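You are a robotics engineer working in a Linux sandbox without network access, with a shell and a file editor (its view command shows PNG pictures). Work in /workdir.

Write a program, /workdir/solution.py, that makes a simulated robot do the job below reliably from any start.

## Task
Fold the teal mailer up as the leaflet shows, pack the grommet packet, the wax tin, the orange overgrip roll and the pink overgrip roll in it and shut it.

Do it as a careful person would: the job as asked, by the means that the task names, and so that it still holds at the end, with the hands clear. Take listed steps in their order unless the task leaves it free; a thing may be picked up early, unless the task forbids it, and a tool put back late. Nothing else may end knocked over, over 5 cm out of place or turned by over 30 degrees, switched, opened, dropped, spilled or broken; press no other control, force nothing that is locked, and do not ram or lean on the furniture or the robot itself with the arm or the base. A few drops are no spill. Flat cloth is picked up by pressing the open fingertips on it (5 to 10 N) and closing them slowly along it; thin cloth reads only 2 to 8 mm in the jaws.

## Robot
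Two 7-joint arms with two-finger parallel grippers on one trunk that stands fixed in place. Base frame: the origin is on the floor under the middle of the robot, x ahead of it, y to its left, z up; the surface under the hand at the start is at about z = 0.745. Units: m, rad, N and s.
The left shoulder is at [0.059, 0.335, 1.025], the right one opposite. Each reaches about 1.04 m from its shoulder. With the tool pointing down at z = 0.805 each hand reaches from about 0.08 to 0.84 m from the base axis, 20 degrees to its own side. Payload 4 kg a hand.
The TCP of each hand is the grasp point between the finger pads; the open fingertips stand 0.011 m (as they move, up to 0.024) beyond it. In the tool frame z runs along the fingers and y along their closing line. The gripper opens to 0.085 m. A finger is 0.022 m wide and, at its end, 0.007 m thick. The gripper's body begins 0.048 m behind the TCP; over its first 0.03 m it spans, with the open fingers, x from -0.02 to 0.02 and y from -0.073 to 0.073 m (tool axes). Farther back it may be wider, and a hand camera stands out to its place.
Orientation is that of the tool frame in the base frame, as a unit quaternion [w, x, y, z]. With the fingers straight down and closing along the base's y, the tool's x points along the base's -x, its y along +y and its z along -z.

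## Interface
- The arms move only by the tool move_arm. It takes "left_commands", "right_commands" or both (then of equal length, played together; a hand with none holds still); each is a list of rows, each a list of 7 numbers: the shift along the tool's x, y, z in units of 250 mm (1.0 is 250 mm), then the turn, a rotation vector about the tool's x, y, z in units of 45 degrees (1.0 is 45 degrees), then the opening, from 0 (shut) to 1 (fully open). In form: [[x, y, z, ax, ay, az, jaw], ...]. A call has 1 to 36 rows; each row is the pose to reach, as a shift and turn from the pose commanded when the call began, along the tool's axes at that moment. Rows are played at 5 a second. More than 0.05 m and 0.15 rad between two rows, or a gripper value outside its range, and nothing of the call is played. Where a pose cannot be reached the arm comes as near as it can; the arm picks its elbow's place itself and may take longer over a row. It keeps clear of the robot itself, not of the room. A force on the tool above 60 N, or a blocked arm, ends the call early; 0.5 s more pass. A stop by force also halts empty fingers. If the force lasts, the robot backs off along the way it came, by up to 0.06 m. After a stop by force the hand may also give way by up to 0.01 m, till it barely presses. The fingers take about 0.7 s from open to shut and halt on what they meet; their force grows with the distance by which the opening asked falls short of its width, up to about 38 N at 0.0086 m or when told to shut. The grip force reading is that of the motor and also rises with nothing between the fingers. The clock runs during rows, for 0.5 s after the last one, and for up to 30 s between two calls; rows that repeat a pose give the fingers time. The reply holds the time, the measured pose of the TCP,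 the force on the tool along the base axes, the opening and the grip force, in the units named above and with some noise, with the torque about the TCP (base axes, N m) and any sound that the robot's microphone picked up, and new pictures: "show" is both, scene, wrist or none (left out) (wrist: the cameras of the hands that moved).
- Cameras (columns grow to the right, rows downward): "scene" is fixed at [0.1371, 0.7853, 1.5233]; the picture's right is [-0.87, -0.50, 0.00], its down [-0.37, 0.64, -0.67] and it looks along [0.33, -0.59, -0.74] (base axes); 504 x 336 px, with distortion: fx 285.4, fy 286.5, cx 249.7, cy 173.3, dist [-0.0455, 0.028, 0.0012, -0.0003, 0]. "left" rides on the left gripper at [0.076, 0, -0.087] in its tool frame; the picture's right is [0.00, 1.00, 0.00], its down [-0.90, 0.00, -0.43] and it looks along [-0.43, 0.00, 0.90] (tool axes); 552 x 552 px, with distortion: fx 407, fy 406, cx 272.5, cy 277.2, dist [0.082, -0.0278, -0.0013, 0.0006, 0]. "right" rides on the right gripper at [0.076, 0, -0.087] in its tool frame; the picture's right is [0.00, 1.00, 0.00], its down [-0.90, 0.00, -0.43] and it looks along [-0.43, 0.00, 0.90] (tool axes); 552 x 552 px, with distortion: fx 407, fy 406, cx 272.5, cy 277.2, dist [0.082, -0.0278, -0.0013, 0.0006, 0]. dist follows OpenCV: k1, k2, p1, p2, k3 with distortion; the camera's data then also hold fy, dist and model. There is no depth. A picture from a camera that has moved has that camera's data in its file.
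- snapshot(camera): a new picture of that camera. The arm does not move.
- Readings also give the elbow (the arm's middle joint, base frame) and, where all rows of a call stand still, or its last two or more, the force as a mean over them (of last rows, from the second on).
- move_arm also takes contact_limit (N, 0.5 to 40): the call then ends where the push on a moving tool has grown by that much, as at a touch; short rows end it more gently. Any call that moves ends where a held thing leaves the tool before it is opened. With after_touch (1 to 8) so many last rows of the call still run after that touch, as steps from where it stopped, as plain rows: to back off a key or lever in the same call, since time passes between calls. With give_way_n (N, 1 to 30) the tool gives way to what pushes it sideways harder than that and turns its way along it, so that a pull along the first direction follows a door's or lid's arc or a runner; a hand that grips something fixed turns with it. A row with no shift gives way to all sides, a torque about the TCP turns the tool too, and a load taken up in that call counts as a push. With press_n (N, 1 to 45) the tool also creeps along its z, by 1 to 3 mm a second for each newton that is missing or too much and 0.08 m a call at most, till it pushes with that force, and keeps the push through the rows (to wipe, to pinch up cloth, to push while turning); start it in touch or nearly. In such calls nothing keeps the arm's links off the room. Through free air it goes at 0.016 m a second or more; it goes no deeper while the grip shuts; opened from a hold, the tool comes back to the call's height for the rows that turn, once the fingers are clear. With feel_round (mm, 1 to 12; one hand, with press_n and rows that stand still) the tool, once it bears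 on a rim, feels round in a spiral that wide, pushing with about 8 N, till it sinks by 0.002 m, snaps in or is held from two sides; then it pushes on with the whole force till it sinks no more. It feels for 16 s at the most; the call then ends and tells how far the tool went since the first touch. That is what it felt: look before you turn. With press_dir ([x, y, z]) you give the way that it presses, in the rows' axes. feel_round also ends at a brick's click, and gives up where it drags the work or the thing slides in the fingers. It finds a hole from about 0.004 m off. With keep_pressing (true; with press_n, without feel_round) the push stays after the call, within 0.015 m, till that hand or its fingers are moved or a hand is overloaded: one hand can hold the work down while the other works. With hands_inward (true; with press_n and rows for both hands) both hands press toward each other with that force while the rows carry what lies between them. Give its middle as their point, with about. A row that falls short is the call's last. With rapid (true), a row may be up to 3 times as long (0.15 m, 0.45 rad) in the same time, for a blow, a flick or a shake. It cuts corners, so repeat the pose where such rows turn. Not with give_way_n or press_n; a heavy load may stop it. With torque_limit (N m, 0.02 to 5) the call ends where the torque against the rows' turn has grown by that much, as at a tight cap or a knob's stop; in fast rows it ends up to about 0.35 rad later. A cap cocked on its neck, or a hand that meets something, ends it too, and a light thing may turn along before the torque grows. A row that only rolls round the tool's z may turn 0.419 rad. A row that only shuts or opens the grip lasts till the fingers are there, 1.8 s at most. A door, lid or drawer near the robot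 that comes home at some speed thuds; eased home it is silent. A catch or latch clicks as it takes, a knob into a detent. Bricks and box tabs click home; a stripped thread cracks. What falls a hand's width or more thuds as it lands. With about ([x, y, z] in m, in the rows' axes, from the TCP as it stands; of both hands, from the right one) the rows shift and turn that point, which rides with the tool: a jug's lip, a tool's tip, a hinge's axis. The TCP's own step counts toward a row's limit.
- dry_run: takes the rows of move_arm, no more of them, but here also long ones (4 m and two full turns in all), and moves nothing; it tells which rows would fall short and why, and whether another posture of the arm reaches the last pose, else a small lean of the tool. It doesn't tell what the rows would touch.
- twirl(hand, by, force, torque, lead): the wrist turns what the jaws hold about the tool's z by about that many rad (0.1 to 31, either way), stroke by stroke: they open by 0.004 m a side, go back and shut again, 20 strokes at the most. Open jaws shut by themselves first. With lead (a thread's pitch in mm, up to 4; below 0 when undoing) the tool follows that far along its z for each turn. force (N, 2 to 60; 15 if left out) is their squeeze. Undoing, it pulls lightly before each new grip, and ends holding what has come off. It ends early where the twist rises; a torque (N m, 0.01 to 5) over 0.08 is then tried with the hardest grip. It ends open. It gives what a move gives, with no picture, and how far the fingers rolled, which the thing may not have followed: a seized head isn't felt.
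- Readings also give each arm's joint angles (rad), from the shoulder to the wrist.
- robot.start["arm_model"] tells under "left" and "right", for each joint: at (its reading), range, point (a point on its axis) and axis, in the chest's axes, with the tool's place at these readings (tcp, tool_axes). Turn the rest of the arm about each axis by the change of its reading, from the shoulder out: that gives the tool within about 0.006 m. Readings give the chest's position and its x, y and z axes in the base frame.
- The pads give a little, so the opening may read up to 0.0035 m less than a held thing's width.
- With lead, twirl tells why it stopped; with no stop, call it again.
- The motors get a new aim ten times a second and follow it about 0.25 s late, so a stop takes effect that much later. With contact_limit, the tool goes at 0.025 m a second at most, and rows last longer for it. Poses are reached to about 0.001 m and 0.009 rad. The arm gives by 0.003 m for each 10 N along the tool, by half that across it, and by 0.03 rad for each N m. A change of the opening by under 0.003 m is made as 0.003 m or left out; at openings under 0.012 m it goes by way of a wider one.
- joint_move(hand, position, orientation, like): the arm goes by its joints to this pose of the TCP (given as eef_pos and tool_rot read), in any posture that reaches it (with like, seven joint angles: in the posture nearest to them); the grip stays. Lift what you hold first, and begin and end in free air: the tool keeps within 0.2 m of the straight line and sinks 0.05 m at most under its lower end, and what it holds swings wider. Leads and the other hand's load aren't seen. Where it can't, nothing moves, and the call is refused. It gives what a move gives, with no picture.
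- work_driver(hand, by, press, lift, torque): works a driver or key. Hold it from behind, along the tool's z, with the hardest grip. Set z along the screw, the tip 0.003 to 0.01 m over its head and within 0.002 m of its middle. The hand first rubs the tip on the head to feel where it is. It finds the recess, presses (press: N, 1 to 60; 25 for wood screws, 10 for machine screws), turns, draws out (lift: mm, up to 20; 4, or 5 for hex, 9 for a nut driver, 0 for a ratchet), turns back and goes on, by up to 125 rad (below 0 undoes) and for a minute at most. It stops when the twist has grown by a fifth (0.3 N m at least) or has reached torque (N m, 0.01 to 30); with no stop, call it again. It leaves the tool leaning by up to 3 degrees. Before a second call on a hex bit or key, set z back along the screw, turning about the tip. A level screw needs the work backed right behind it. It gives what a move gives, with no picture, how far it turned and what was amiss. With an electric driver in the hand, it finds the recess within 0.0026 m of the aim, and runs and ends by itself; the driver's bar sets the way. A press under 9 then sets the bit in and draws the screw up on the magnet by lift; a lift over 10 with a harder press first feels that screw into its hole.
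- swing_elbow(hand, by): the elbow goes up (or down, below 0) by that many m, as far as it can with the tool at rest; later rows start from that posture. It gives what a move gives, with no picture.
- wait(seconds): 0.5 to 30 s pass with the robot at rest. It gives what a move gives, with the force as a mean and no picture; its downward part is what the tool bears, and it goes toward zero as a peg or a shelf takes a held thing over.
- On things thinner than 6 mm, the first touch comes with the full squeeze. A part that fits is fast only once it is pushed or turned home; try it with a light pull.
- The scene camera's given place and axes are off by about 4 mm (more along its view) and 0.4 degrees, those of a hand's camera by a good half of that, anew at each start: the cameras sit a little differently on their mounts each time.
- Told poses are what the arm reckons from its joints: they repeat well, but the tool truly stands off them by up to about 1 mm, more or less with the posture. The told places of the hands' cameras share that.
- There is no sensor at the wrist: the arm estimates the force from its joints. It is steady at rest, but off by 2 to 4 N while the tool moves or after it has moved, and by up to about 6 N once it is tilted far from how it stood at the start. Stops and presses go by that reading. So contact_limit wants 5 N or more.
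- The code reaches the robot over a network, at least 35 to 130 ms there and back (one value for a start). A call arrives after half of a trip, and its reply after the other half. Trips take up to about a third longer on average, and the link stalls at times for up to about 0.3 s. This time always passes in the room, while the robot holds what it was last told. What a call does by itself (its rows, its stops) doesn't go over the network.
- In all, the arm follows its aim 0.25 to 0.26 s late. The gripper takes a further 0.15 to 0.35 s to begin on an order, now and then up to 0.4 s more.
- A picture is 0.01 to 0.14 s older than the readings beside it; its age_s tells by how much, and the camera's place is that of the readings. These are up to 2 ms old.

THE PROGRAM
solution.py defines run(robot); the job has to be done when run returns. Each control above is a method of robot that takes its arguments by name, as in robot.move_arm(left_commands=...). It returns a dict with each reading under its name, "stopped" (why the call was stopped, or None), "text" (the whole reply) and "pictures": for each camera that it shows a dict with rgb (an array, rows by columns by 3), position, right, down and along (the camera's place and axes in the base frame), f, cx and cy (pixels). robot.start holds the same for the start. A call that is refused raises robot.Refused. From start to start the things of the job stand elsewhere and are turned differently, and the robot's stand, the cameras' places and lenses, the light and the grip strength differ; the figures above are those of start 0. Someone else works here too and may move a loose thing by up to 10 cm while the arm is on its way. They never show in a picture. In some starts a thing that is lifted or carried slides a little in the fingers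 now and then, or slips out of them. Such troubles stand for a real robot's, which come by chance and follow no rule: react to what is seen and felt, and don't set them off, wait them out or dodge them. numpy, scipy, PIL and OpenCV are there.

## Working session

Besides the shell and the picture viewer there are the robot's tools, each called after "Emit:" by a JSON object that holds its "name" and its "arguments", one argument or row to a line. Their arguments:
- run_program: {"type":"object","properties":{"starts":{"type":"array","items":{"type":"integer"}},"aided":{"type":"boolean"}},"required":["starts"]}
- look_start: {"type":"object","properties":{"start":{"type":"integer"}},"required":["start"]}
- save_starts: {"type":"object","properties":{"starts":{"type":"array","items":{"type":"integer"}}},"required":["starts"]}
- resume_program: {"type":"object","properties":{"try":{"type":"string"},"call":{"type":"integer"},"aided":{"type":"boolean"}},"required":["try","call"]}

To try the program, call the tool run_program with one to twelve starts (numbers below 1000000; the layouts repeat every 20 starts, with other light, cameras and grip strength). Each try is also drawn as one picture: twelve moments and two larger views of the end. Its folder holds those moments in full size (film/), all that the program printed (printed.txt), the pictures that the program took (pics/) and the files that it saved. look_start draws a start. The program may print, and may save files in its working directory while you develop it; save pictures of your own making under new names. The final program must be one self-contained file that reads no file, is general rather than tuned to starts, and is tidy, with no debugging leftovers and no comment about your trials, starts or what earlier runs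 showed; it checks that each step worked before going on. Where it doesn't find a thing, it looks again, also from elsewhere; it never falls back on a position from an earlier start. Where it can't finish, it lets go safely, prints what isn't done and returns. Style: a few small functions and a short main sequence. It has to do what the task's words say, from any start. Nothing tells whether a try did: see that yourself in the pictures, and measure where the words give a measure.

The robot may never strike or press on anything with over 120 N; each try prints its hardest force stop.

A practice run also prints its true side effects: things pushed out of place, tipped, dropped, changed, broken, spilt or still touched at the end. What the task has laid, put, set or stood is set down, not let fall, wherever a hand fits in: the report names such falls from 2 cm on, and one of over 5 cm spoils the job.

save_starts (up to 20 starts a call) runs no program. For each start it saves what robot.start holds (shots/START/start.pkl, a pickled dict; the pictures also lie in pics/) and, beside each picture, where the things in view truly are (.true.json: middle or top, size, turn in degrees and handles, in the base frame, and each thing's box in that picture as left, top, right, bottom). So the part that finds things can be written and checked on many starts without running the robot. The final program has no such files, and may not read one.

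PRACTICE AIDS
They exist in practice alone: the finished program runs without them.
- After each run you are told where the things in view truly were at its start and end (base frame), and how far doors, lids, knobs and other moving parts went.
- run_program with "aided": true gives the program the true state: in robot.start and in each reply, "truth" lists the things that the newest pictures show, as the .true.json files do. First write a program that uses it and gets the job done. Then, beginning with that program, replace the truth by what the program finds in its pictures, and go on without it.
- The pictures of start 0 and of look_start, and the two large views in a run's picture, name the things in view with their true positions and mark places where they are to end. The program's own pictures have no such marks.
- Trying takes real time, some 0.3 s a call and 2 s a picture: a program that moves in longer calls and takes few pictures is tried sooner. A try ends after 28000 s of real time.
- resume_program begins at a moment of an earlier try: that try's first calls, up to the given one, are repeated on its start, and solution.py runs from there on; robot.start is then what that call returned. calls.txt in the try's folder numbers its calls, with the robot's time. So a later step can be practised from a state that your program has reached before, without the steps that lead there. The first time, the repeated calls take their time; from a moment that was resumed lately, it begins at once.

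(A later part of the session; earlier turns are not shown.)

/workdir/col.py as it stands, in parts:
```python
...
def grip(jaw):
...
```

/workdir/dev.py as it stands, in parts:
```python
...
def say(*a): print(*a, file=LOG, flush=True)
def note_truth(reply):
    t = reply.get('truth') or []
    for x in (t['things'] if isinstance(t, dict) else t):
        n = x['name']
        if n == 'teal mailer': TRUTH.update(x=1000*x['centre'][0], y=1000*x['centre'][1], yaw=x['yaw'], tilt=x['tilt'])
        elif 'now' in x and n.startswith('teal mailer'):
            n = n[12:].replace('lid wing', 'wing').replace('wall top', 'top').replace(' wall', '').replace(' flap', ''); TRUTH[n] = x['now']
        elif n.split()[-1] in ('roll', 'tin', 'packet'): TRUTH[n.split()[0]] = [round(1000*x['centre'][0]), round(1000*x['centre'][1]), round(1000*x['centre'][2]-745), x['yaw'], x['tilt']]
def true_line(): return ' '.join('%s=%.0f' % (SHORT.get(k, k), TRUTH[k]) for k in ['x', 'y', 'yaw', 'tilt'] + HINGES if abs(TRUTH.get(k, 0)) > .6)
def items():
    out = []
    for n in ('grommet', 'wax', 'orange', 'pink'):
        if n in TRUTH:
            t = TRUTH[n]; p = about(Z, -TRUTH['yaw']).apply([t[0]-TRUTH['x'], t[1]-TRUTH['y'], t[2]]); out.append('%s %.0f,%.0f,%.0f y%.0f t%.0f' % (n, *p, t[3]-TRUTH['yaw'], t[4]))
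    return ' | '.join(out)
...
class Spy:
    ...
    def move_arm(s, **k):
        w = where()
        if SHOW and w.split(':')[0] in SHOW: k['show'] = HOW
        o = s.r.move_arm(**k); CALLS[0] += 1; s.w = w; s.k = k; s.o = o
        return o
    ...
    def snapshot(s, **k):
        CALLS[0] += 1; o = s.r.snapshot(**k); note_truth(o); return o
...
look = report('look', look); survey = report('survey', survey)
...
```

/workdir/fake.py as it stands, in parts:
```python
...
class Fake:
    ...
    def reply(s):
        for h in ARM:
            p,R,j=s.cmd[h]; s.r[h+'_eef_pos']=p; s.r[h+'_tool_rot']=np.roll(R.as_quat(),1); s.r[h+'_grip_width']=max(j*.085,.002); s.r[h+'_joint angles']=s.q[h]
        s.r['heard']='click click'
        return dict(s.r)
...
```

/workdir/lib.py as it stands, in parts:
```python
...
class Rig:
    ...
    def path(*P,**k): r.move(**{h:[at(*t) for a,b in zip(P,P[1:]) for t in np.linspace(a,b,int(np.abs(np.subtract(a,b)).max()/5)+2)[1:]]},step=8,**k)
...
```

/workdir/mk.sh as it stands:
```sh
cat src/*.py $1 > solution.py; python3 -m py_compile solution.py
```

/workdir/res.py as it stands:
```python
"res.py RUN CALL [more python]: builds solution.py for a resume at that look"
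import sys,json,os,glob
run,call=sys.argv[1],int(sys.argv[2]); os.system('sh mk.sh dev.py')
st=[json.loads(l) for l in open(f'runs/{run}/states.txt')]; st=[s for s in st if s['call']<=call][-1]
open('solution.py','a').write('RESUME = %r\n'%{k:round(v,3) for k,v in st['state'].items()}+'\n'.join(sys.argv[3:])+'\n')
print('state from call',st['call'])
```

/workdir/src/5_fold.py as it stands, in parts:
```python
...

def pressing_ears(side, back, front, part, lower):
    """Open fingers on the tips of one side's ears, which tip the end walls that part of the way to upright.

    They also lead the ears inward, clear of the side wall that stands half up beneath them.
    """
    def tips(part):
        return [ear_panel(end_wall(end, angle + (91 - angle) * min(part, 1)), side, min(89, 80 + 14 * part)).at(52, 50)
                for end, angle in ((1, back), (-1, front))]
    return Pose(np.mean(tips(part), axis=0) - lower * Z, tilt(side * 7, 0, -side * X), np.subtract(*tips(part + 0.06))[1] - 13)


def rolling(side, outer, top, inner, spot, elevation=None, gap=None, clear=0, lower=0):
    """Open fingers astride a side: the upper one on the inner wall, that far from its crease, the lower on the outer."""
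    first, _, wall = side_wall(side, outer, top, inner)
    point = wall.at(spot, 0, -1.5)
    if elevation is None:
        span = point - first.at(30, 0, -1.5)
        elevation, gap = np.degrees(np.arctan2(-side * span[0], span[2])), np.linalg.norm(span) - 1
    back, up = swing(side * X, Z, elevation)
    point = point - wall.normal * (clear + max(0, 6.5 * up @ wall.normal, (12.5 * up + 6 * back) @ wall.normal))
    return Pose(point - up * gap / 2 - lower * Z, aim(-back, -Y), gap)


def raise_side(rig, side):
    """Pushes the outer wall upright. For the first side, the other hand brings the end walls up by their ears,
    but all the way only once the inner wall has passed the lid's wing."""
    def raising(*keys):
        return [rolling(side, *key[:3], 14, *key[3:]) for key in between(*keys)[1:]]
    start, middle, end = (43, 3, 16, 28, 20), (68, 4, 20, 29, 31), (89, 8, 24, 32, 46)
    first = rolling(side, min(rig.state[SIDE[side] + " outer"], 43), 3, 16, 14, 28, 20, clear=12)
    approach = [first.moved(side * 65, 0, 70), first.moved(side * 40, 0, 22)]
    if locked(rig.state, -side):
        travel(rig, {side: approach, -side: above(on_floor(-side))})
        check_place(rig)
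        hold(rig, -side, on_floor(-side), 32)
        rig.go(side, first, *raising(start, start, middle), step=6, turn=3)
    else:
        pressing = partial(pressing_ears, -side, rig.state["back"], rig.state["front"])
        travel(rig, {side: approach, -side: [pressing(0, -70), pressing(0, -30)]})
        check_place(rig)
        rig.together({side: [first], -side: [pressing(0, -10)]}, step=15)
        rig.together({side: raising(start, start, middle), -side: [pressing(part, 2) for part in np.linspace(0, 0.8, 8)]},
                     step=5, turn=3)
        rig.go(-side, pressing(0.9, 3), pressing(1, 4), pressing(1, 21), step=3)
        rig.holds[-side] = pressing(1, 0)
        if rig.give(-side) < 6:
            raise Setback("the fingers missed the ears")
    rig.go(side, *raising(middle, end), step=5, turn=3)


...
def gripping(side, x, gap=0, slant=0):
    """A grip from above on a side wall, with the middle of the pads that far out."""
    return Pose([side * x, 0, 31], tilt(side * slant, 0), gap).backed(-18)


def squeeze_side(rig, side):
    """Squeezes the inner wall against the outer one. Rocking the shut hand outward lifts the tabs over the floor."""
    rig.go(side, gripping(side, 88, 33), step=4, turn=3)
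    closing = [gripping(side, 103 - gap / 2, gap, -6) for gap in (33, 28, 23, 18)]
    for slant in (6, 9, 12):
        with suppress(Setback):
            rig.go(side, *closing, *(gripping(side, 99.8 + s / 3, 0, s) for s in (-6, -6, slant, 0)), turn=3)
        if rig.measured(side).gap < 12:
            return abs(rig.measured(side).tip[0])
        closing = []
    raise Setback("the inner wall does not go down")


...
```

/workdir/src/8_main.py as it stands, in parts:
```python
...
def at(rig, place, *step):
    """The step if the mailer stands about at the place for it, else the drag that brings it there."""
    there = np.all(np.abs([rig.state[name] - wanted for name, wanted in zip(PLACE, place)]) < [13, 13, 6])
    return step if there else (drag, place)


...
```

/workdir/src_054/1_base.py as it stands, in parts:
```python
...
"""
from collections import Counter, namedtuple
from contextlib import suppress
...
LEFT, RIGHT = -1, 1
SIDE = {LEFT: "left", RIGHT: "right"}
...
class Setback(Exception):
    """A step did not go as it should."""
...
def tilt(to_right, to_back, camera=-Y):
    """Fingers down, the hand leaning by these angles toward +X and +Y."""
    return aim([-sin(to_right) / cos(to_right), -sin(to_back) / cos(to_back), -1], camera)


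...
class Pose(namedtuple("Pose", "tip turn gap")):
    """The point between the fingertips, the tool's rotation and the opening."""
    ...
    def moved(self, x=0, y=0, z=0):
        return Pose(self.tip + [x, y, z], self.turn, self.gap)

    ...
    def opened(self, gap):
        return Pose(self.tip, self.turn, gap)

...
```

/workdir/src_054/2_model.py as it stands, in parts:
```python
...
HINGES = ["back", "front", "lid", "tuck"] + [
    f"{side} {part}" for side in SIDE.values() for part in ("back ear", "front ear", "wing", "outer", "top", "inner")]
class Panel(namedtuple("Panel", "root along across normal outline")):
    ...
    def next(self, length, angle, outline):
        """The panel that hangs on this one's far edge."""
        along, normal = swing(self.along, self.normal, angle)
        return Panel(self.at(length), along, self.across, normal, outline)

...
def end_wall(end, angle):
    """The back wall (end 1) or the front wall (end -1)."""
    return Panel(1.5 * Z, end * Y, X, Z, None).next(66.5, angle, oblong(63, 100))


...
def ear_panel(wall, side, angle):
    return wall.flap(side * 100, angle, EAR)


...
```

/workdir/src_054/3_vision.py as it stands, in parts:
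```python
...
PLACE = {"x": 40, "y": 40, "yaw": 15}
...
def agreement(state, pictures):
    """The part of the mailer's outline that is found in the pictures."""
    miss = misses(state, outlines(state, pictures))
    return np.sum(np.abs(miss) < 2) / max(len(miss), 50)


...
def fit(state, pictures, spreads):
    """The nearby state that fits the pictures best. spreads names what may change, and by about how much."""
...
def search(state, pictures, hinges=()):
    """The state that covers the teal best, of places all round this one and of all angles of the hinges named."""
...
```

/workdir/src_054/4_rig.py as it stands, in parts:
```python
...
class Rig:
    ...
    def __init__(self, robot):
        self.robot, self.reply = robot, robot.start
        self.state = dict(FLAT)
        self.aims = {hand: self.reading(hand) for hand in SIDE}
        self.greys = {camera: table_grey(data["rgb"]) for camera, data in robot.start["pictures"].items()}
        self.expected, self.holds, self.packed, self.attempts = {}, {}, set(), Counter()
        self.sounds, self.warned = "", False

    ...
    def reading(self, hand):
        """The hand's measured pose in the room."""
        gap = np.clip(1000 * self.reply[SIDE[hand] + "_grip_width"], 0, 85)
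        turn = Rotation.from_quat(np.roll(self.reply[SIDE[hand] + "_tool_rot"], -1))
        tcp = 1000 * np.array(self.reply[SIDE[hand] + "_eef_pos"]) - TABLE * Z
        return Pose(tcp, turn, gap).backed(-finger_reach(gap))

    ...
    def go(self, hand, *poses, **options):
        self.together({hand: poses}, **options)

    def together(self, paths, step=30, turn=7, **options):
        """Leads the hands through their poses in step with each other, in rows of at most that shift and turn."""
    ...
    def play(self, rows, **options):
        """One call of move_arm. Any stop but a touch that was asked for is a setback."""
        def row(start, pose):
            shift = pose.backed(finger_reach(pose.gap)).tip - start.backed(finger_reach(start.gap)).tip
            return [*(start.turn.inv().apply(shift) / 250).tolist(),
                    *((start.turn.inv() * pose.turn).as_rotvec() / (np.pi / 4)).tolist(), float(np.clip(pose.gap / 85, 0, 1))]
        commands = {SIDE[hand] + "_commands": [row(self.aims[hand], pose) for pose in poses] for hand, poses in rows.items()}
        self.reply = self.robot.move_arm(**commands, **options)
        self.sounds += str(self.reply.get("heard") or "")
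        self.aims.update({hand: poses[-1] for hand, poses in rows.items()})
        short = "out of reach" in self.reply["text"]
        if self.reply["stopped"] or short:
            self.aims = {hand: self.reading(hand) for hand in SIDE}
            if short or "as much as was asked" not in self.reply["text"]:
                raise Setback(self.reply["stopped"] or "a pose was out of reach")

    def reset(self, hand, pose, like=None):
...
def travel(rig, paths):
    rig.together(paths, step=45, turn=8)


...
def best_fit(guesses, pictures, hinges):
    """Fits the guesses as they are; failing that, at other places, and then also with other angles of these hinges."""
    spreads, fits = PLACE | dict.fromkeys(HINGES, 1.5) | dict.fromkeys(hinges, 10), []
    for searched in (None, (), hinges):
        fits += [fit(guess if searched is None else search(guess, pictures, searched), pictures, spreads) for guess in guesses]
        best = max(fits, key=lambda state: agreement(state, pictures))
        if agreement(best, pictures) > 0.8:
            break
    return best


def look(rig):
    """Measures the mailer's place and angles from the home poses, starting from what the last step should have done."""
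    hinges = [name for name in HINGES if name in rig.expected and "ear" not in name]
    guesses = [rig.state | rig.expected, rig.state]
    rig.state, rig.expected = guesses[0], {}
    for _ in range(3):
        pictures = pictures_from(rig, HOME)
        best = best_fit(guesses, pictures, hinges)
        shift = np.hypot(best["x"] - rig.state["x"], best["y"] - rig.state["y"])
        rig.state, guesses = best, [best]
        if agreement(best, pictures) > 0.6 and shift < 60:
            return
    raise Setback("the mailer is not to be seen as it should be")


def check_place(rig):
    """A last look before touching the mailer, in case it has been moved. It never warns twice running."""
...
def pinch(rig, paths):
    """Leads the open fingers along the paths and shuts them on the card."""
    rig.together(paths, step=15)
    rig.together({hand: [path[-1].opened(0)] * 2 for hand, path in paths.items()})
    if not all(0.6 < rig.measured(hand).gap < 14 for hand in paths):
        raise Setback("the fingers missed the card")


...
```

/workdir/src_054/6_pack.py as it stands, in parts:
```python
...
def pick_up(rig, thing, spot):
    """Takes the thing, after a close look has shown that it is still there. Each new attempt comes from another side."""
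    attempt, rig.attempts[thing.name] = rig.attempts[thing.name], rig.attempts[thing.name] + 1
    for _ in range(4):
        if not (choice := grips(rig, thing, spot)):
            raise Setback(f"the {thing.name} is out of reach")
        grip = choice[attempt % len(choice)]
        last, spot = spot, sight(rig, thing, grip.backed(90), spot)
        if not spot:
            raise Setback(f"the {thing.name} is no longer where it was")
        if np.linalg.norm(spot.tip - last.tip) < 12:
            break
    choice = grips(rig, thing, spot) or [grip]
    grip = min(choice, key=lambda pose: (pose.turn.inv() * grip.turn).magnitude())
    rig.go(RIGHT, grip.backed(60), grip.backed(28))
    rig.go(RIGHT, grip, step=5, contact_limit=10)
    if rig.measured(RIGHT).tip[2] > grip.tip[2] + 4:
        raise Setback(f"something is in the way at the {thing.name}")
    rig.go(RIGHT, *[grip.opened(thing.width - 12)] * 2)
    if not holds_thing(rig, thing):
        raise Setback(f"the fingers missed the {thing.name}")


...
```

```bash
cd /workdir && for s in 2 3; do W=230 N=900 ./lg 058_start$s 'raise_side:8(37|41)|crease_top|roll_side|squeeze|^==look' | sed 's/ q\[[^]]*\]//' | awk '/^==look #2[56]/{f=1} f' | head -28 | cut -c1-210; done
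```

```text
==look #260 t=446 cpu=0.4 TRUE x=445 y=307 yaw=-80 B=60 F=69 L=-1 lbe=82 lfe=79 lW=5 lO=54 lT=4 lI=51 rbe=81 rfe=75 rO=42 rT=3 rI=16 | ERR x+1.6 y-0.4 yaw-0.4 lO-2.7 lT+24.7 lI-22.3 rfe+4.8 rT-3.9
#267 raise_side:837 R[99 5 46] d[-1.7 4.8 16.4] g14 F[3 -2 18]
#268 raise_side:841 L[-110 0 65] d[-0.1 -0.1 0.8] g46 F[1 1 4] Rhold F[3 -2 18]
#269 crease_top:853 L[-96 0 51] d[-0.5 -0.3 5.3] g48 F[1 1 14] Rhold F[3 -2 18]
#270 crease_top:854 R[101 -1 52] d[0.1 -0.5 0.2] g13 F[-1 0 -1]
#271 crease_top:855 L[-94 0 52] d[1 -0.1 28.2] g48 F[1 2 7] Rhold F[0 0 -1] stopped in row 3 (left hand): the held thing left the tool; the commanded pose is now the measured one
==look #282 t=481 cpu=0.4 TRUE x=449 y=303 yaw=-80 B=60 F=69 L=-1 lbe=82 lfe=79 lW=-3 lO=53 lT=4 lI=51 rbe=81 rfe=75 rO=38 rT=3 rI=16 | ERR x+0.9 y-0.4 yaw+0.3 lW+8.0 lT+25.4 lI-23.5 rfe+4.8 rO+2.7 rT-3.8
#289 raise_side:837 R[100 5 44] d[-1.3 5 14.4] g15 F[2 -2 17]
#290 raise_side:841 L[-111 0 65] d[-0.7 -0.3 0.6] g46 F[0 0 5] Rhold F[0 0 8]
#291 crease_top:853 L[-97 0 51] d[-1.7 -0.1 5.3] g48 F[-1 0 14] Rhold F[1 -2 6]
#292 crease_top:854 R[101 0 52] d[-0 0.1 0] g14 F[0 -1 -2]
#293 crease_top:855 L[-92 0 46] d[2.9 0.2 22.9] g54 F[9 0 46] Rhold F[0 -1 -2]
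#294 crease_top:858 R[101 -1 31] d[0.4 -0.9 1.8] g14 F[0 -4 3]
#295 crease_top:859 L[-94 0 50] d[0.9 0 11.7] g48 F[2 0 6] Rhold F[0 -2 0] stopped in row 4 (left hand): the held thing left the tool; the commanded pose is now the measured one
==look #306 t=520 cpu=0.4 TRUE x=452 y=300 yaw=-78 B=60 F=69 L=-1 lbe=82 lfe=79 lW=-3 lO=54 lT=4 lI=52 rbe=81 rfe=76 rO=38 rT=3 rI=16 | ERR x+1.8 y-0.3 yaw-0.3 lW+7.8 lT+26.4 lI-24.5 rfe+4.3 rO+2.8 rT-3.7
#313 raise_side:837 R[100 3 39] d[-1 3.1 9.5] g16 F[-1 0 12]
#314 raise_side:841 L[-111 0 65] d[-0.7 0.5 0.7] g47 F[0 1 2] Rhold F[-1 -2 10]
#315 crease_top:853 L[-96 0 51] d[-1.1 0.3 5.3] g48 F[0 -1 15] Rhold F[-1 -1 10]
#316 crease_top:854 R[102 0 52] d[0.6 0.1 0.2] g23 F[-1 -1 -2]
#317 crease_top:855 L[-94 1 48] d[1.5 0.5 24.4] g52 F[5 2 47] Rhold F[-1 -1 -1]
#318 crease_top:858 R[101 -1 31] d[-0.1 -1.5 1.5] g14 F[1 -4 4]
#319 crease_top:859 L[-94 0 49] d[1.1 0.2 10.4] g49 F[3 0 25] Rhold F[1 -4 4]
#320 roll_side:906 L[-92 1 52] d[-2.5 0.5 18.5] g46 F[0 1 8] Rhold F[1 -2 0] stopped in row 3 (left hand): the held thing left the tool; the commanded pose is now the measured one
==look #331 t=562 cpu=0.4 TRUE x=456 y=298 yaw=-77 B=60 F=69 L=-1 lbe=82 lfe=79 lW=-3 lO=54 lT=4 lI=53 rbe=81 rfe=75 rO=38 rT=3 rI=16 | ERR x+1.7 y-0.9 yaw+0.2 lW+7.6 lO-3.0 lT+27.8 lI-25.2 rfe+4.7 rO+2.6 rT-3.
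#338 raise_side:837 R[100 6 46] d[-0.4 5.5 16.4] g14 F[4 -2 20]
#339 raise_side:841 L[-110 0 65] d[-0.2 -0.4 0.1] g45 F[0 1 4] Rhold F[1 0 10]
#340 crease_top:853 L[-96 0 52] d[-1.3 -0.1 5.8] g47 F[0 -1 16] Rhold F[1 0 9]
#341 crease_top:854 R[101 0 51] d[0.5 0.2 -0.4] g25 F[-1 -1 -2]
==look #254 t=445 cpu=3.3 TRUE x=445 y=307 yaw=-80 B=61 F=68 L=-1 lbe=82 lfe=79 lW=4 lO=53 lT=3 lI=51 rbe=81 rfe=75 rO=39 rT=2 rI=15 | ERR x+0.8 y-1.1 yaw-0.2 lT+6.0 lI-26.6 rfe+5.1 rT-3.2
#261 raise_side:837 R[100 2 38] d[-1 2.2 8] g16 F[1 -1 10]
#262 raise_side:841 L[-110 0 65] d[-0.1 -0.3 0.6] g46 F[-1 0 -1] Rhold F[1 -1 10]
#263 crease_top:853 L[-97 0 51] d[-1.6 0.1 5] g48 F[-2 -1 10] Rhold F[0 -1 10]
#264 crease_top:854 R[102 0 52] d[0.7 -0.2 0.2] g13 F[1 -1 0]
#265 crease_top:855 L[-93 0 47] d[2.2 0.4 23.4] g52 F[6 0 42] Rhold F[1 -1 -1]
#266 crease_top:858 R[101 -1 31] d[0.1 -0.9 1] g13 F[-1 -1 2]
#267 crease_top:859 L[-93 0 48] d[2 0.1 9.7] g49 F[6 1 19] Rhold F[0 -2 1]
#268 roll_side:906 L[-90 0 50] d[-1 0.4 16.9] g47 F[1 0 4] Rhold F[0 0 0] stopped in row 3 (left hand): the held thing left the tool; the commanded pose is now the measured one
==look #279 t=490 cpu=3.4 TRUE x=450 y=301 yaw=-78 B=61 F=68 L=-1 lbe=82 lfe=79 lW=-3 lO=53 lT=3 lI=52 rbe=81 rfe=75 rO=39 rT=2 rI=15 | ERR x+1.5 y-0.9 yaw-0.0 lW+7.7 lO-2.6 lT+30.5 lI-28.5 rfe+5.5 rT-3.4
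#286 raise_side:837 R[100 3 39] d[-1.4 3.1 9.8] g15 F[1 0 11]
#287 raise_side:841 L[-109 -1 65] d[0.4 -0.8 0.1] g44 F[0 1 0] Rhold F[0 0 11]
#288 crease_top:853 L[-96 0 52] d[-1.2 0.2 5.6] g46 F[-2 -1 11] Rhold F[0 1 11]
#289 crease_top:854 R[101 0 52] d[-0.1 -0.3 0.5] g13 F[1 -1 1]
#290 crease_top:855 L[-92 0 47] d[2.7 0.3 23.5] g53 F[6 2 42] Rhold F[1 0 0]
#291 crease_top:858 R[99 1 37] d[-2 1.2 7.6] g16 F[0 -2 10]
#292 crease_top:859 L[-93 0 48] d[2.3 0.1 9.7] g50 F[5 0 21] Rhold F[0 -2 10]
#293 roll_side:906 L[-93 0 50] d[-3.1 0.5 17.2] g47 F[0 -1 6] Rhold F[0 -1 2] stopped in row 3 (left hand): the held thing left the tool; the commanded pose is now the measured one
==look #304 t=534 cpu=0.4 TRUE x=462 y=302 yaw=-75 B=61 F=68 L=-1 lbe=82 lfe=79 lW=-3 lO=53 lT=3 lI=52 rbe=81 rfe=75 rO=39 rT=2 rI=15 | ERR x+1.9 y-0.3 yaw+0.3 lW+7.8 lO-3.0 lT+30.9 lI-28.5 rfe+5.3 rT-3.3
==look #317 t=552 cpu=0.4 TRUE x=444 y=308 yaw=-80 B=61 F=68 lbe=82 lfe=79 lW=4 lO=53 lT=3 lI=52 rbe=81 rfe=75 rO=39 rT=2 rI=15 | ERR x+1.9 y-0.7 yaw-0.3 lO-2.7 lT+30.7 lI-28.7 rfe+5.3 rT-3.3
#324 raise_side:837 R[100 6 46] d[-1.3 6.1 16.3] g16 F[5 -2 21]
#325 raise_side:841 L[-110 0 65] d[-0 -0.1 0.2] g46 F[-2 2 -2] Rhold F[0 -1 9]
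#326 crease_top:853 L[-96 0 51] d[-1.3 -0.3 5.4] g47 F[-2 0 10] Rhold F[0 -1 8]
#327 crease_top:854 R[102 0 52] d[0.6 0.2 -0.1] g14 F[0 0 -1]
#328 crease_top:855 L[-95 1 51] d[0.5 0.8 27.4] g48 F[-1 0 5] Rhold F[1 1 -1] stopped in row 5 (left hand): the held thing left the tool; the commanded pose is now the measured one
==look #339 t=588 cpu=0.5 TRUE x=448 y=304 yaw=-79 B=61 F=68 lbe=82 lfe=79 lW=-3 lO=53 lT=3 lI=52 rbe=81 rfe=75 rO=39 rT=2 rI=15 | ERR x+1.0 y-0.5 yaw-0.4 lW+6.9 lT+31.3 lI-29.0 rfe+5.1 rT-3.2
#346 raise_side:837 R[100 5 46] d[-1.2 5.4 16.3] g14 F[5 -1 20]
#347 raise_side:841 L[-110 0 65] d[-0.3 -0.5 0.2] g47 F[-2 -1 -2] Rhold F[1 -1 12]
```

```bash
cd /workdir && cp -r src src_058 && python3 - <<'EOF'
import re
def sub(path, a, b):
    s=open(path).read(); assert s.count(a)==1, (path, a, s.count(a)); open(path,'w').write(s.replace(a,b))
sub('src/1_base.py','from collections import','import re\nfrom collections import')
sub('src/4_rig.py','self.sounds, self.warned = "", False','self.sounds, self.warned, self.gripping = "", False, False')
sub('src/4_rig.py','''        """One call of move_arm. Any stop but a touch that was asked for is a setback."""
''','''        """One call of move_arm. A stop is a setback, but for a touch that was asked for and for card that was not gripped."""
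''')
sub('src/4_rig.py','''        self.aims.update({hand: poses[-1] for hand, poses in rows.items()})
        short = "out of reach" in self.reply["text"]
        if self.reply["stopped"] or short:
            self.aims = {hand: self.reading(hand) for hand in SIDE}
            if short or "as much as was asked" not in self.reply["text"]:
                raise Setback(self.reply["stopped"] or "a pose was out of reach")
''','''        rows = {hand: rows.get(hand, [self.aims[hand]] * len(next(iter(rows.values())))) for hand in SIDE}
        stop = "a pose was out of reach" if "out of reach" in self.reply["text"] else self.reply["stopped"]
        self.aims = {hand: self.reading(hand) if stop else rows[hand][-1] for hand in SIDE}
        if stop and "left the tool" in stop and not self.gripping:
            row = int(re.search(r"\\d+|$", stop)[0] or 36)
            self.together({hand: map(self.to_mailer, poses[min(row, len(poses)) - 1:]) for hand, poses in rows.items()}, step=6)
        elif stop and "as much as was asked" not in stop:
            raise Setback(stop)
''')
sub('src/4_rig.py','''    rig.together(paths, step=15)
    rig.together({hand: [path[-1].opened(0)] * 2''','''    rig.together(paths, step=15)
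    rig.gripping = True
    rig.together({hand: [path[-1].opened(0)] * 2''')
sub('src/4_rig.py','''    rig.state, rig.expected = guesses[0], {}
''','''    rig.state, rig.expected, rig.gripping = guesses[0], {}, False
''')
sub('src/6_pack.py','''    rig.go(RIGHT, *[grip.opened(thing.width - 12)] * 2)
''','''    rig.gripping = True
    rig.go(RIGHT, *[grip.opened(thing.width - 12)] * 2)
''')
s=open('src/5_fold.py').read()
a=s.index('def pressing_ears'); b=s.index('def rolling')
s=s[:a]+'''def pressing_ears(side, back, front, angle, lower):
    """Open fingers on the tips of one side's ears, which tip the end walls from where they rest up to that angle.

    They also lead the ears inward, clear of the side wall that stands half up beneath them.
    """
    tips = np.array([ear_panel(end_wall(end, max(angle, rest)), side, np.interp(angle, [62, 80], [80, 89])).at(52, 50)
                     for end, rest in ((1, back), (-1, front))])
    return Pose([*tips.mean(0)[:2], tips[:, 2].max() - lower], tilt(side * 7, 0, -side * X), min(85, tips[0, 1] - tips[1, 1] - 13))


'''+s[b:]
open('src/5_fold.py','w').write(s)
sub('src/5_fold.py','''        pressing = partial(pressing_ears, -side, rig.state["back"], rig.state["front"])
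        travel(rig, {side: approach, -side: [pressing(0, -70), pressing(0, -30)]})
        check_place(rig)
        rig.together({side: [first], -side: [pressing(0, -10)]}, step=15)
        rig.together({side: raising(start, start, middle), -side: [pressing(part, 2) for part in np.linspace(0, 0.8, 8)]},
                     step=5, turn=3)
        rig.go(-side, pressing(0.9, 3), pressing(1, 4), pressing(1, 21), step=3)
        rig.holds[-side] = pressing(1, 0)
''','''        rests = rig.state["back"], rig.state["front"]
        pressing = partial(pressing_ears, -side, *rests)
        travel(rig, {side: approach, -side: [pressing(0, -70), pressing(0, -30)]})
        check_place(rig)
        rig.together({side: [first] * 2, -side: [pressing(0, -6), pressing(0, 4)]}, step=15)
        rig.together({side: raising(start, start, middle),
                      -side: [pressing(angle, 4) for angle in np.linspace(min(rests), 84, 9)[1:]]}, step=5, turn=3)
        rig.go(-side, pressing(87, 4), pressing(91, 4), pressing(91, 21), step=3)
        rig.holds[-side] = pressing(91, 0)
''')
sub('src/5_fold.py','''        with suppress(Setback):
            rig.go(side, *closing, *(gripping(side, 99.8 + s / 3, 0, s) for s in (-6, -6, slant, 0)), turn=3)
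''','''        rig.go(side, *closing, *(gripping(side, 99.8 + s / 3, 0, s) for s in (-6, -6, slant, 0)), turn=3)
''')
EOF
grep -h -o "stopped[^;]*;" runs/05*/log.txt | sed 's/row [0-9]*/row N/' | sort | uniq -c | sort -rn | head -20; grep -h "as much as was asked" runs/058_start4/log.txt | head -1; grep -h "Setback" runs/05[48]*/printed.txt | sed 's/row [0-9]*/row N/'| sort | uniq -c | sort -rn
```

```text
     21 stopped in row N (left hand): the held thing left the tool;
      7 stopped in row N (right hand): the held thing left the tool;
      6 stopped in row N (right hand): the force on the tool changed by as much as was asked;
      2 stopped in row N (left hand): the force on the tool passed its limit at 60 N (the readings are from after the stop);
      1 stopped in row N (left hand): the force on the tool passed its limit at 64 N (the readings are from after the stop);
      1 stopped in row N (left hand): the force on the tool passed its limit at 63 N (the readings are from after the stop);
      1 stopped in row N (left hand): the force on the tool passed its limit at 62 N (the readings are from after the stop);
      1 stopped in row N (left hand): the force on the tool passed its limit at 61 N (the readings are from after the stop);
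#432 set_down:995 R[-32 -19  15] d[-0.1  0.5  4.8] g39 F[-1  1  4] stopped in row 9 (right hand): the force on the tool changed by as much as was asked; the commanded pose now lies on the row's line, as far along as the tool got
     17 Setback in 'roll_side': stopped in row N (left hand): the held thing left the tool; the commanded pose is now the measured one.
      6 Setback in 'roll_side': the fingers missed the ears.
      4 Setback in 'roll_side': stopped in row N (right hand): the held thing left the tool; the commanded pose is now the measured one.
      3 Setback in 'pack': stopped in row N (right hand): the held thing left the tool; the commanded pose is now the measured one.
      2 Setback in 'roll_side': the inner wall does not go down.
      2 Setback in 'fold_front': stopped in row N (left hand): the force on the tool passed its limit at 60 N (the readings are from after the stop); the commanded pose is now the measured one.
      1 Setback in 'roll_side': stopped in row N (left hand): the force on the tool passed its limit at 64 N (the readings are from after the stop); the commanded pose is now the measured one.
      1 Setback in 'roll_side': stopped in row N (left hand): the force on the tool passed its limit at 63 N (the readings are from after the stop); the commanded pose is now the measured one.
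      1 Setback in 'roll_side': stopped in row N (left hand): the force on the tool passed its limit at 62 N (the readings are from after the stop); the commanded pose is now the measured one.
      1 Setback in 'pack': the fingers missed the wax tin.
```

```bash
cd /workdir && cat > /tmp/e1.py <<'EOF'
_pe=pressing_ears; OFF=[0,0,0]
def pressing_ears(*a): return _pe(*a).moved(*OFF)
def ears_true(rig):
    out=[]
    for c in ('scene','right'):
        o=rig.robot.r.snapshot(camera=c); note_truth(o); t=o['truth']
        for x in (t['things'] if isinstance(t,dict) else t):
            if c=='right' and ('right' in x['name'] and ('ear' in x['name'] or 'outer' in x['name']) or x['name'].endswith('k wall') or x['name'].endswith('t wall')):
                out.append('%s %.0f z%.0f'%(x['name'][12:],x['now'],1000*x['centre'][2]-745))
    say('EARS',OFF,out,true_line())
def side_walls(rig):
    for off in ([0,0,0],[0,4,0],[0,-7,0],[-4,0,0],[4,0,0],[0,0,3],[-3,3,2]):
        OFF[:]=off
        try: raise_side(rig, LEFT)
        except Setback as e: say('SETBACK',e)
        ears_true(rig)
        rig.go(LEFT, *[rolling(LEFT,*k[:3],14,*k[3:]) for k in ((68,4,20,29,31),(43,3,16,28,20))], step=8)
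        rig.go(RIGHT, *[pressing_ears(RIGHT,rig.state['back'],rig.state['front'],a,l) for a,l in ((91,3),(75,2),(55,-5),(55,-70))], step=8)
        f=rolling(LEFT,43,3,16,14,28,20,clear=12); rig.go(LEFT,f,f.moved(-40,0,22),f.moved(-65,0,70)); rig.holds={}
        look(rig)
    raise SystemExit
EOF
python3 res.py 058_start6 191 "$(cat /tmp/e1.py)"
```

```text
state from call 191
```

Emit:
{"name": "resume_program", "arguments": {
  "try": "058_start6",
  "call": 191,
  "aided": true
}}

```text
start 6: the program ran to its end; ended at 471 s after 72 calls; force stops 0; side effects: none; picture: runs/060_start6/film.png
truly, at the start (base frame, m): teal mailer middle [0.414, 0.23, 0.746], turned -68.0 degrees; grommet packet middle [0.429, -0.111, 0.765], turned -58.0 degrees; teal mailer inside top [0.418, 0.231, 0.748], turned -68.0 degrees; wax tin middle [0.469, -0.185, 0.764], turned -62.0 degrees; orange overgrip roll middle [0.341, -0.158, 0.767], turned -62.0 degrees; pink overgrip roll middle [0.381, -0.232, 0.767], turned -42.0 degrees; teal mailer back wall middle [0.505, 0.266, 0.746], turned to -0.0 degrees (shut 90.0, open 0.0); teal mailer right back ear middle [0.552, 0.145, 0.746], turned to 0.0 degrees (shut 90.0, open 0.0); teal mailer right outer wall middle [0.464, 0.104, 0.746], turned to 0.0 degrees (shut 90.0, open 0.0); teal mailer lid middle [0.594, 0.302, 0.746], turned to 0.0 degrees (shut 90.0, open 0.0); teal mailer right lid wing middle [0.639, 0.195, 0.746], turned to 0.0 degrees (shut 90.0, open 0.0); teal mailer right wall top middle [0.477, 0.072, 0.746], turned to 0.0 degrees (shut 90.0, open 0.0); teal mailer right inner wall middle [0.489, 0.04, 0.746], turned to 0.0 degrees (shut 90.0, open 0.0); teal mailer front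 wall middle [0.323, 0.194, 0.746], turned to 0.0 degrees (shut 90.0, open 0.0); teal mailer left back ear middle [0.456, 0.386, 0.746], turned to 0.0 degrees (shut 90.0, open 0.0); teal mailer right front ear middle [0.372, 0.073, 0.746], turned to -0.0 degrees (shut 90.0, open 0.0)
truly, at the end (base frame, m): teal mailer middle [0.45, 0.311, 0.746], turned -80.0 degrees; grommet packet middle [0.429, -0.111, 0.765], turned -58.0 degrees; teal mailer inside top [0.454, 0.312, 0.748], turned -80.0 degrees; orange overgrip roll middle [0.341, -0.158, 0.767], turned -62.0 degrees; pink overgrip roll middle [0.381, -0.232, 0.767], turned -42.0 degrees; teal mailer left inner wall middle [0.423, 0.471, 0.827], turned to 17.5 degrees (shut 90.0, open 0.0); teal mailer right front ear middle [0.411, 0.194, 0.787], turned to 73.1 degrees (shut 90.0, open 0.0); teal mailer left wall top middle [0.425, 0.458, 0.795], turned to 5.7 degrees (shut 90.0, open 0.0); teal mailer left front ear middle [0.375, 0.406, 0.788], turned to 78.6 degrees (shut 90.0, open 0.0); teal mailer right inner wall middle [0.483, 0.117, 0.779], turned to 16.2 degrees (shut 90.0, open 0.0); teal mailer left outer wall middle [0.429, 0.435, 0.769], turned to 46.5 degrees (shut 90.0, open 0.0); teal mailer right back ear middle [0.533, 0.218, 0.789], turned to 78.0 degrees (shut 90.0, open 0.0); teal mailer left back ear middle [0.498, 0.425, 0.789], turned to 82.8 degrees (shut 90.0, open 0.0); teal mailer right wall top middle [0.478, 0.145, 0.761], turned to 4.9 degrees (shut 90.0, open 0.0); teal mailer right lid wing middle [0.625, 0.224, 0.838], turned to -1.2 degrees (shut 90.0, open 0.0); teal mailer left lid wing middle [0.587, 0.452, 0.838], turned to -2.9 degrees (shut 90.0, open 0.0)
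truly, parts that move: teal mailer back wall turns from 90 (shut) to 0 (open) degrees: -0 at the start, -0 to 51.7 on the way, 45.5 at the end; teal mailer right back ear turns from 90 (shut) to 0 (open) degrees: 0 at the start, 0 to 93.7 on the way, 78 at the end; teal mailer right outer wall turns from 90 (shut) to 0 (open) degrees: 0 at the start, 0 to 42 on the way, 12.4 at the end; teal mailer lid turns from 90 (shut) to 0 (open) degrees: 0 at the start, -1.2 to 0 on the way, -1.2 at the end; teal mailer right lid wing turns from 90 (shut) to 0 (open) degrees: 0 at the start, -1.2 to 0.2 on the way, -1.2 at the end; teal mailer right wall top turns from 90 (shut) to 0 (open) degrees: 0 at the start, 0 to 4.9 on the way, 4.9 at the end; teal mailer right inner wall turns from 90 (shut) to 0 (open) degrees: 0 at the start, 0 to 16.3 on the way, 16.2 at the end; teal mailer front wall turns from 90 (shut) to 0 (open) degrees: 0 at the start, 0 to 0 on the way, 0 at the end
Not done: side walls, packing, shutting (the mailer is not to be seen as it should be).
```

```bash
cd /workdir && W=330 ./lg 060 'raise_side:8(39|4)|EARS|SETB|==look' | sed 's/ q\[[^]]*\]//'
```

```text
--- 060_start6
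==look #8 t=360 cpu=0.5 TRUE x=449 y=313 yaw=-81 lbe=83 lfe=78 lW=6 lT=4 lI=17 rbe=82 rfe=78 rO=42 rT=5 rI=16 | ERR x+1.9 y+0.3 yaw+0.4 rT-3.4
#14 raise_side:839 L[-141 0 68] d[-0.2 0.5 0.7] g31 F[-2 -1 -1] R[101 1 57] d[-0.2 1 4.2] g26 F[1 0 5]
#15 raise_side:841 R[99 5 48] d[-2.1 5.2 18.1] g13 F[6 1 19]
#16 raise_side:845 L[-111 0 66] d[-1.5 0.2 1.1] g46 F[-4 -1 0] Rhold F[3 2 17]
EARS [0, 0, 0] ['right back ear 93 z31', 'right outer wall 39 z21', 'right front ear 88 z31'] x=449 y=313 yaw=-81 lbe=83 lfe=90 lW=-2 lO=87 lT=10 lI=24 rbe=93 rfe=88 rO=39 rT=5 rI=16
==look #24 t=392 cpu=0.5 TRUE x=449 y=313 yaw=-80 lbe=83 lfe=79 lW=-2 lO=87 lT=6 lI=18 rbe=82 rfe=78 rO=39 rT=5 rI=16 | ERR x+1.9 y-1.5 yaw-0.6 lW+8.3 lO-43.8 rO+3.0 rT-3.9
#30 raise_side:839 L[-141 0 67] d[-0.5 0.4 0.1] g32 F[-3 0 -2] R[100 5 56] d[-0.8 0.8 3] g25 F[3 -1 4]
#31 raise_side:841 R[98 6 41] d[-2.8 2.2 11.6] g16 F[2 1 16]
#32 raise_side:845 L[-111 0 65] d[-1.1 0.3 0] g47 F[-3 2 -1] Rhold F[2 2 16]
EARS [0, 4, 0] ['right back ear 94 z31', 'right outer wall 39 z21', 'right front ear 78 z41'] x=450 y=313 yaw=-80 lbe=83 lfe=90 lW=-3 lO=90 lT=9 lI=21 rbe=94 rfe=78 rO=39 rT=5 rI=16
==look #40 t=424 cpu=4.2 TRUE x=454 y=313 yaw=-79 lbe=83 lfe=78 lW=-3 lO=46 lT=6 lI=18 rbe=94 rfe=74 rO=39 rT=5 rI=16 | ERR x+2.1 y-0.9 yaw+0.0 lW+9.0 lI+2.8 rbe-12.0 rfe+6.1 rO+2.6 rT-3.9
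#46 raise_side:839 L[-141 0 67] d[-0.2 -0.2 0.5] g32 F[-3 1 0] R[100 -6 56] d[-1 1.4 3.4] g26 F[4 1 4]
#47 raise_side:841 R[99 -5 41] d[-2.2 2.3 11.6] g14 F[2 2 14]
#48 raise_side:845 L[-110 0 65] d[-0.5 0 0.8] g46 F[-3 -1 0] Rhold F[2 2 14]
EARS [0, -7, 0] ['right front ear 83 z31', 'right back ear 82 z42', 'right outer wall 0 z2'] x=454 y=313 yaw=-79 lbe=91 lfe=90 lW=-3 lO=90 lT=8 lI=20 rbe=82 rfe=83 rW=-1 rT=5 rI=16
==look #66 t=471 cpu=8.9 TRUE x=450 y=311 yaw=-80 lbe=83 lfe=79 lW=-3 lO=46 lT=6 lI=18 rbe=78 rfe=73 rW=-1 rT=5 rI=16 | ERR x+0.5 y-0.0 yaw-0.8 lW+8.9 lI+3.0 rbe+3.5 rfe+6.9 rO+40.8 rT-3.9
```

```bash
cd /workdir && python3 - <<'EOF'
def sub(path, a, b):
    s=open(path).read(); assert s.count(a)==1, (path, a, s.count(a)); open(path,'w').write(s.replace(a,b))
sub('src/5_fold.py','''    They also lead the ears inward, clear of the side wall that stands half up beneath them.
    """''','''    They also lead the ears inward, clear of the side wall that stands half up beneath them. They are aimed so much
    lower that neither ear can slip, and a little nearer, since the arm gives way upward and outward.
    """''')
sub('src/5_fold.py','''    return Pose([*tips.mean(0)[:2], tips[:, 2].max() - lower], tilt(side * 7, 0, -side * X), min(85, tips[0, 1] - tips[1, 1] - 13))
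''','''    middle = [*tips.mean(0)[:2], tips[:, 2].max()] - lower * Z - 0.18 * max(lower, 0) * Y
    return Pose(middle, tilt(side * 7, 0, -side * X), min(85, tips[0, 1] - tips[1, 1] - 13))
''')
sub('src/5_fold.py','''[pressing(0, -6), pressing(0, 4)]}, step=15)''','''[pressing(0, -3), pressing(0, 11)]}, step=10)''')
sub('src/5_fold.py','''[pressing(angle, 4) for angle''','''[pressing(angle, 11) for angle''')
sub('src/5_fold.py','''pressing(87, 4), pressing(91, 4), pressing(91, 21)''','''pressing(87, 11), pressing(91, 12), pressing(91, 21)''')
sub('src/4_rig.py','''    """Fits the guesses as they are; failing that, at other places, and then also with other angles of these hinges."""
    spreads, fits = PLACE | dict.fromkeys(HINGES, 1.5) | dict.fromkeys(hinges, 10), []
    for searched in (None, (), hinges):
        fits += [fit(guess if searched is None else search(guess, pictures, searched), pictures, spreads) for guess in guesses]
        best = max(fits, key=lambda state: agreement(state, pictures))
        if agreement(best, pictures) > 0.8:
            break
    return best
''','''    """Fits the guesses as they are; failing that, at other places, with other angles of these hinges, and of all."""
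    fits = []
    for searched, enough in ((None, 0.8), ((), 0.8), (hinges, 0.65), (HINGES, 0)):
        spreads = PLACE | dict.fromkeys(HINGES, 1.5) | dict.fromkeys(searched or hinges, 10)
        fits += [fit(guess if searched is None else search(guess, pictures, searched), pictures, spreads) for guess in guesses]
        best = max(fits, key=lambda state: agreement(state, pictures))
        if agreement(best, pictures) >= enough:
            return best
''')
EOF
sed -i 's/for off in (.*):/for off in ([0,0,0],[0,4,0],[0,-7,0],[-4,0,0],[4,0,0],[0,6,2],[-3,3,2]):/' /tmp/e1.py; python3 res.py 058_start6 191 "$(cat /tmp/e1.py)"
```

```text
state from call 191
```

Emit:
{"name": "resume_program", "arguments": {
  "try": "058_start6",
  "call": 191,
  "aided": true
}}

```text
start 6: the program ran to its end; ended at 599 s after 134 calls; force stops 0; side effects: none; picture: runs/061_start6/film.png
truly, at the start (base frame, m): teal mailer middle [0.414, 0.23, 0.746], turned -68.0 degrees; grommet packet middle [0.429, -0.111, 0.765], turned -58.0 degrees; teal mailer inside top [0.418, 0.231, 0.748], turned -68.0 degrees; wax tin middle [0.469, -0.185, 0.764], turned -62.0 degrees; orange overgrip roll middle [0.341, -0.158, 0.767], turned -62.0 degrees; pink overgrip roll middle [0.381, -0.232, 0.767], turned -42.0 degrees; teal mailer back wall middle [0.505, 0.266, 0.746], turned to -0.0 degrees (shut 90.0, open 0.0); teal mailer right back ear middle [0.552, 0.145, 0.746], turned to 0.0 degrees (shut 90.0, open 0.0); teal mailer right outer wall middle [0.464, 0.104, 0.746], turned to 0.0 degrees (shut 90.0, open 0.0); teal mailer lid middle [0.594, 0.302, 0.746], turned to 0.0 degrees (shut 90.0, open 0.0); teal mailer right lid wing middle [0.639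, 0.195, 0.746], turned to 0.0 degrees (shut 90.0, open 0.0); teal mailer right wall top middle [0.477, 0.072, 0.746], turned to 0.0 degrees (shut 90.0, open 0.0); teal mailer right inner wall middle [0.489, 0.04, 0.746], turned to 0.0 degrees (shut 90.0, open 0.0); teal mailer front wall middle [0.323, 0.194, 0.746], turned to 0.0 degrees (shut 90.0, open 0.0); teal mailer left back ear middle [0.456, 0.386, 0.746], turned to 0.0 degrees (shut 90.0, open 0.0); teal mailer right front ear middle [0.372, 0.073, 0.746], turned to -0.0 degrees (shut 90.0, open 0.0)
truly, at the end (base frame, m): teal mailer middle [0.467, 0.314, 0.746], turned -73.0 degrees; grommet packet middle [0.429, -0.111, 0.765], turned -58.0 degrees; teal mailer inside top [0.471, 0.315, 0.748], turned -73.0 degrees; wax tin middle [0.469, -0.185, 0.764], turned -62.0 degrees; orange overgrip roll middle [0.341, -0.158, 0.767], turned -62.0 degrees; pink overgrip roll middle [0.381, -0.232, 0.767], turned -42.0 degrees; teal mailer left inner wall middle [0.421, 0.467, 0.828], turned to 17.5 degrees (shut 90.0, open 0.0); teal mailer right inner wall middle [0.519, 0.141, 0.808], turned to 16.1 degrees (shut 90.0, open 0.0); teal mailer right front ear middle [0.443, 0.194, 0.787], turned to 73.8 degrees (shut 90.0, open 0.0); teal mailer left wall top middle [0.425, 0.455, 0.796], turned to 5.7 degrees (shut 90.0, open 0.0); teal mailer left front ear middle [0.382, 0.399, 0.788], turned to 78.5 degrees (shut 90.0, open 0.0); teal mailer left lid wing middle [0.563, 0.464, 0.856], turned to -3.3 degrees (shut 90.0, open 0.0); teal mailer right lid wing middle [0.629, 0.242, 0.857], turned to -1.2 degrees (shut 90.0, open 0.0); teal mailer right wall top middle [0.513, 0.161, 0.782], turned to 4.8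 degrees (shut 90.0, open 0.0); teal mailer tuck flap middle [0.641, 0.366, 0.935], turned to 0.1 degrees (shut 90.0, open 0.0); teal mailer left back ear middle [0.491, 0.43, 0.788], turned to 82.9 degrees (shut 90.0, open 0.0)
truly, parts that move: teal mailer back wall turns from 90 (shut) to 0 (open) degrees: -0 at the start, -0 to -0 on the way, -0 at the end; teal mailer right back ear turns from 90 (shut) to 0 (open) degrees: 0 at the start, 0 to 94.3 on the way, 81 at the end; teal mailer right outer wall turns from 90 (shut) to 0 (open) degrees: 0 at the start, 0 to 42 on the way, 31.8 at the end; teal mailer lid turns from 90 (shut) to 0 (open) degrees: 0 at the start, -1.2 to 0 on the way, -0.8 at the end; teal mailer right lid wing turns from 90 (shut) to 0 (open) degrees: 0 at the start, -1.3 to 0.2 on the way, -1.2 at the end; teal mailer right wall top turns from 90 (shut) to 0 (open) degrees: 0 at the start, 0 to 4.9 on the way, 4.8 at the end; teal mailer right inner wall turns from 90 (shut) to 0 (open) degrees: 0 at the start, 0 to 16.3 on the way, 16.1 at the end; teal mailer front wall turns from 90 (shut) to 0 (open) degrees: 0 at the start, 0 to 0 on the way, 0 at the end
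```

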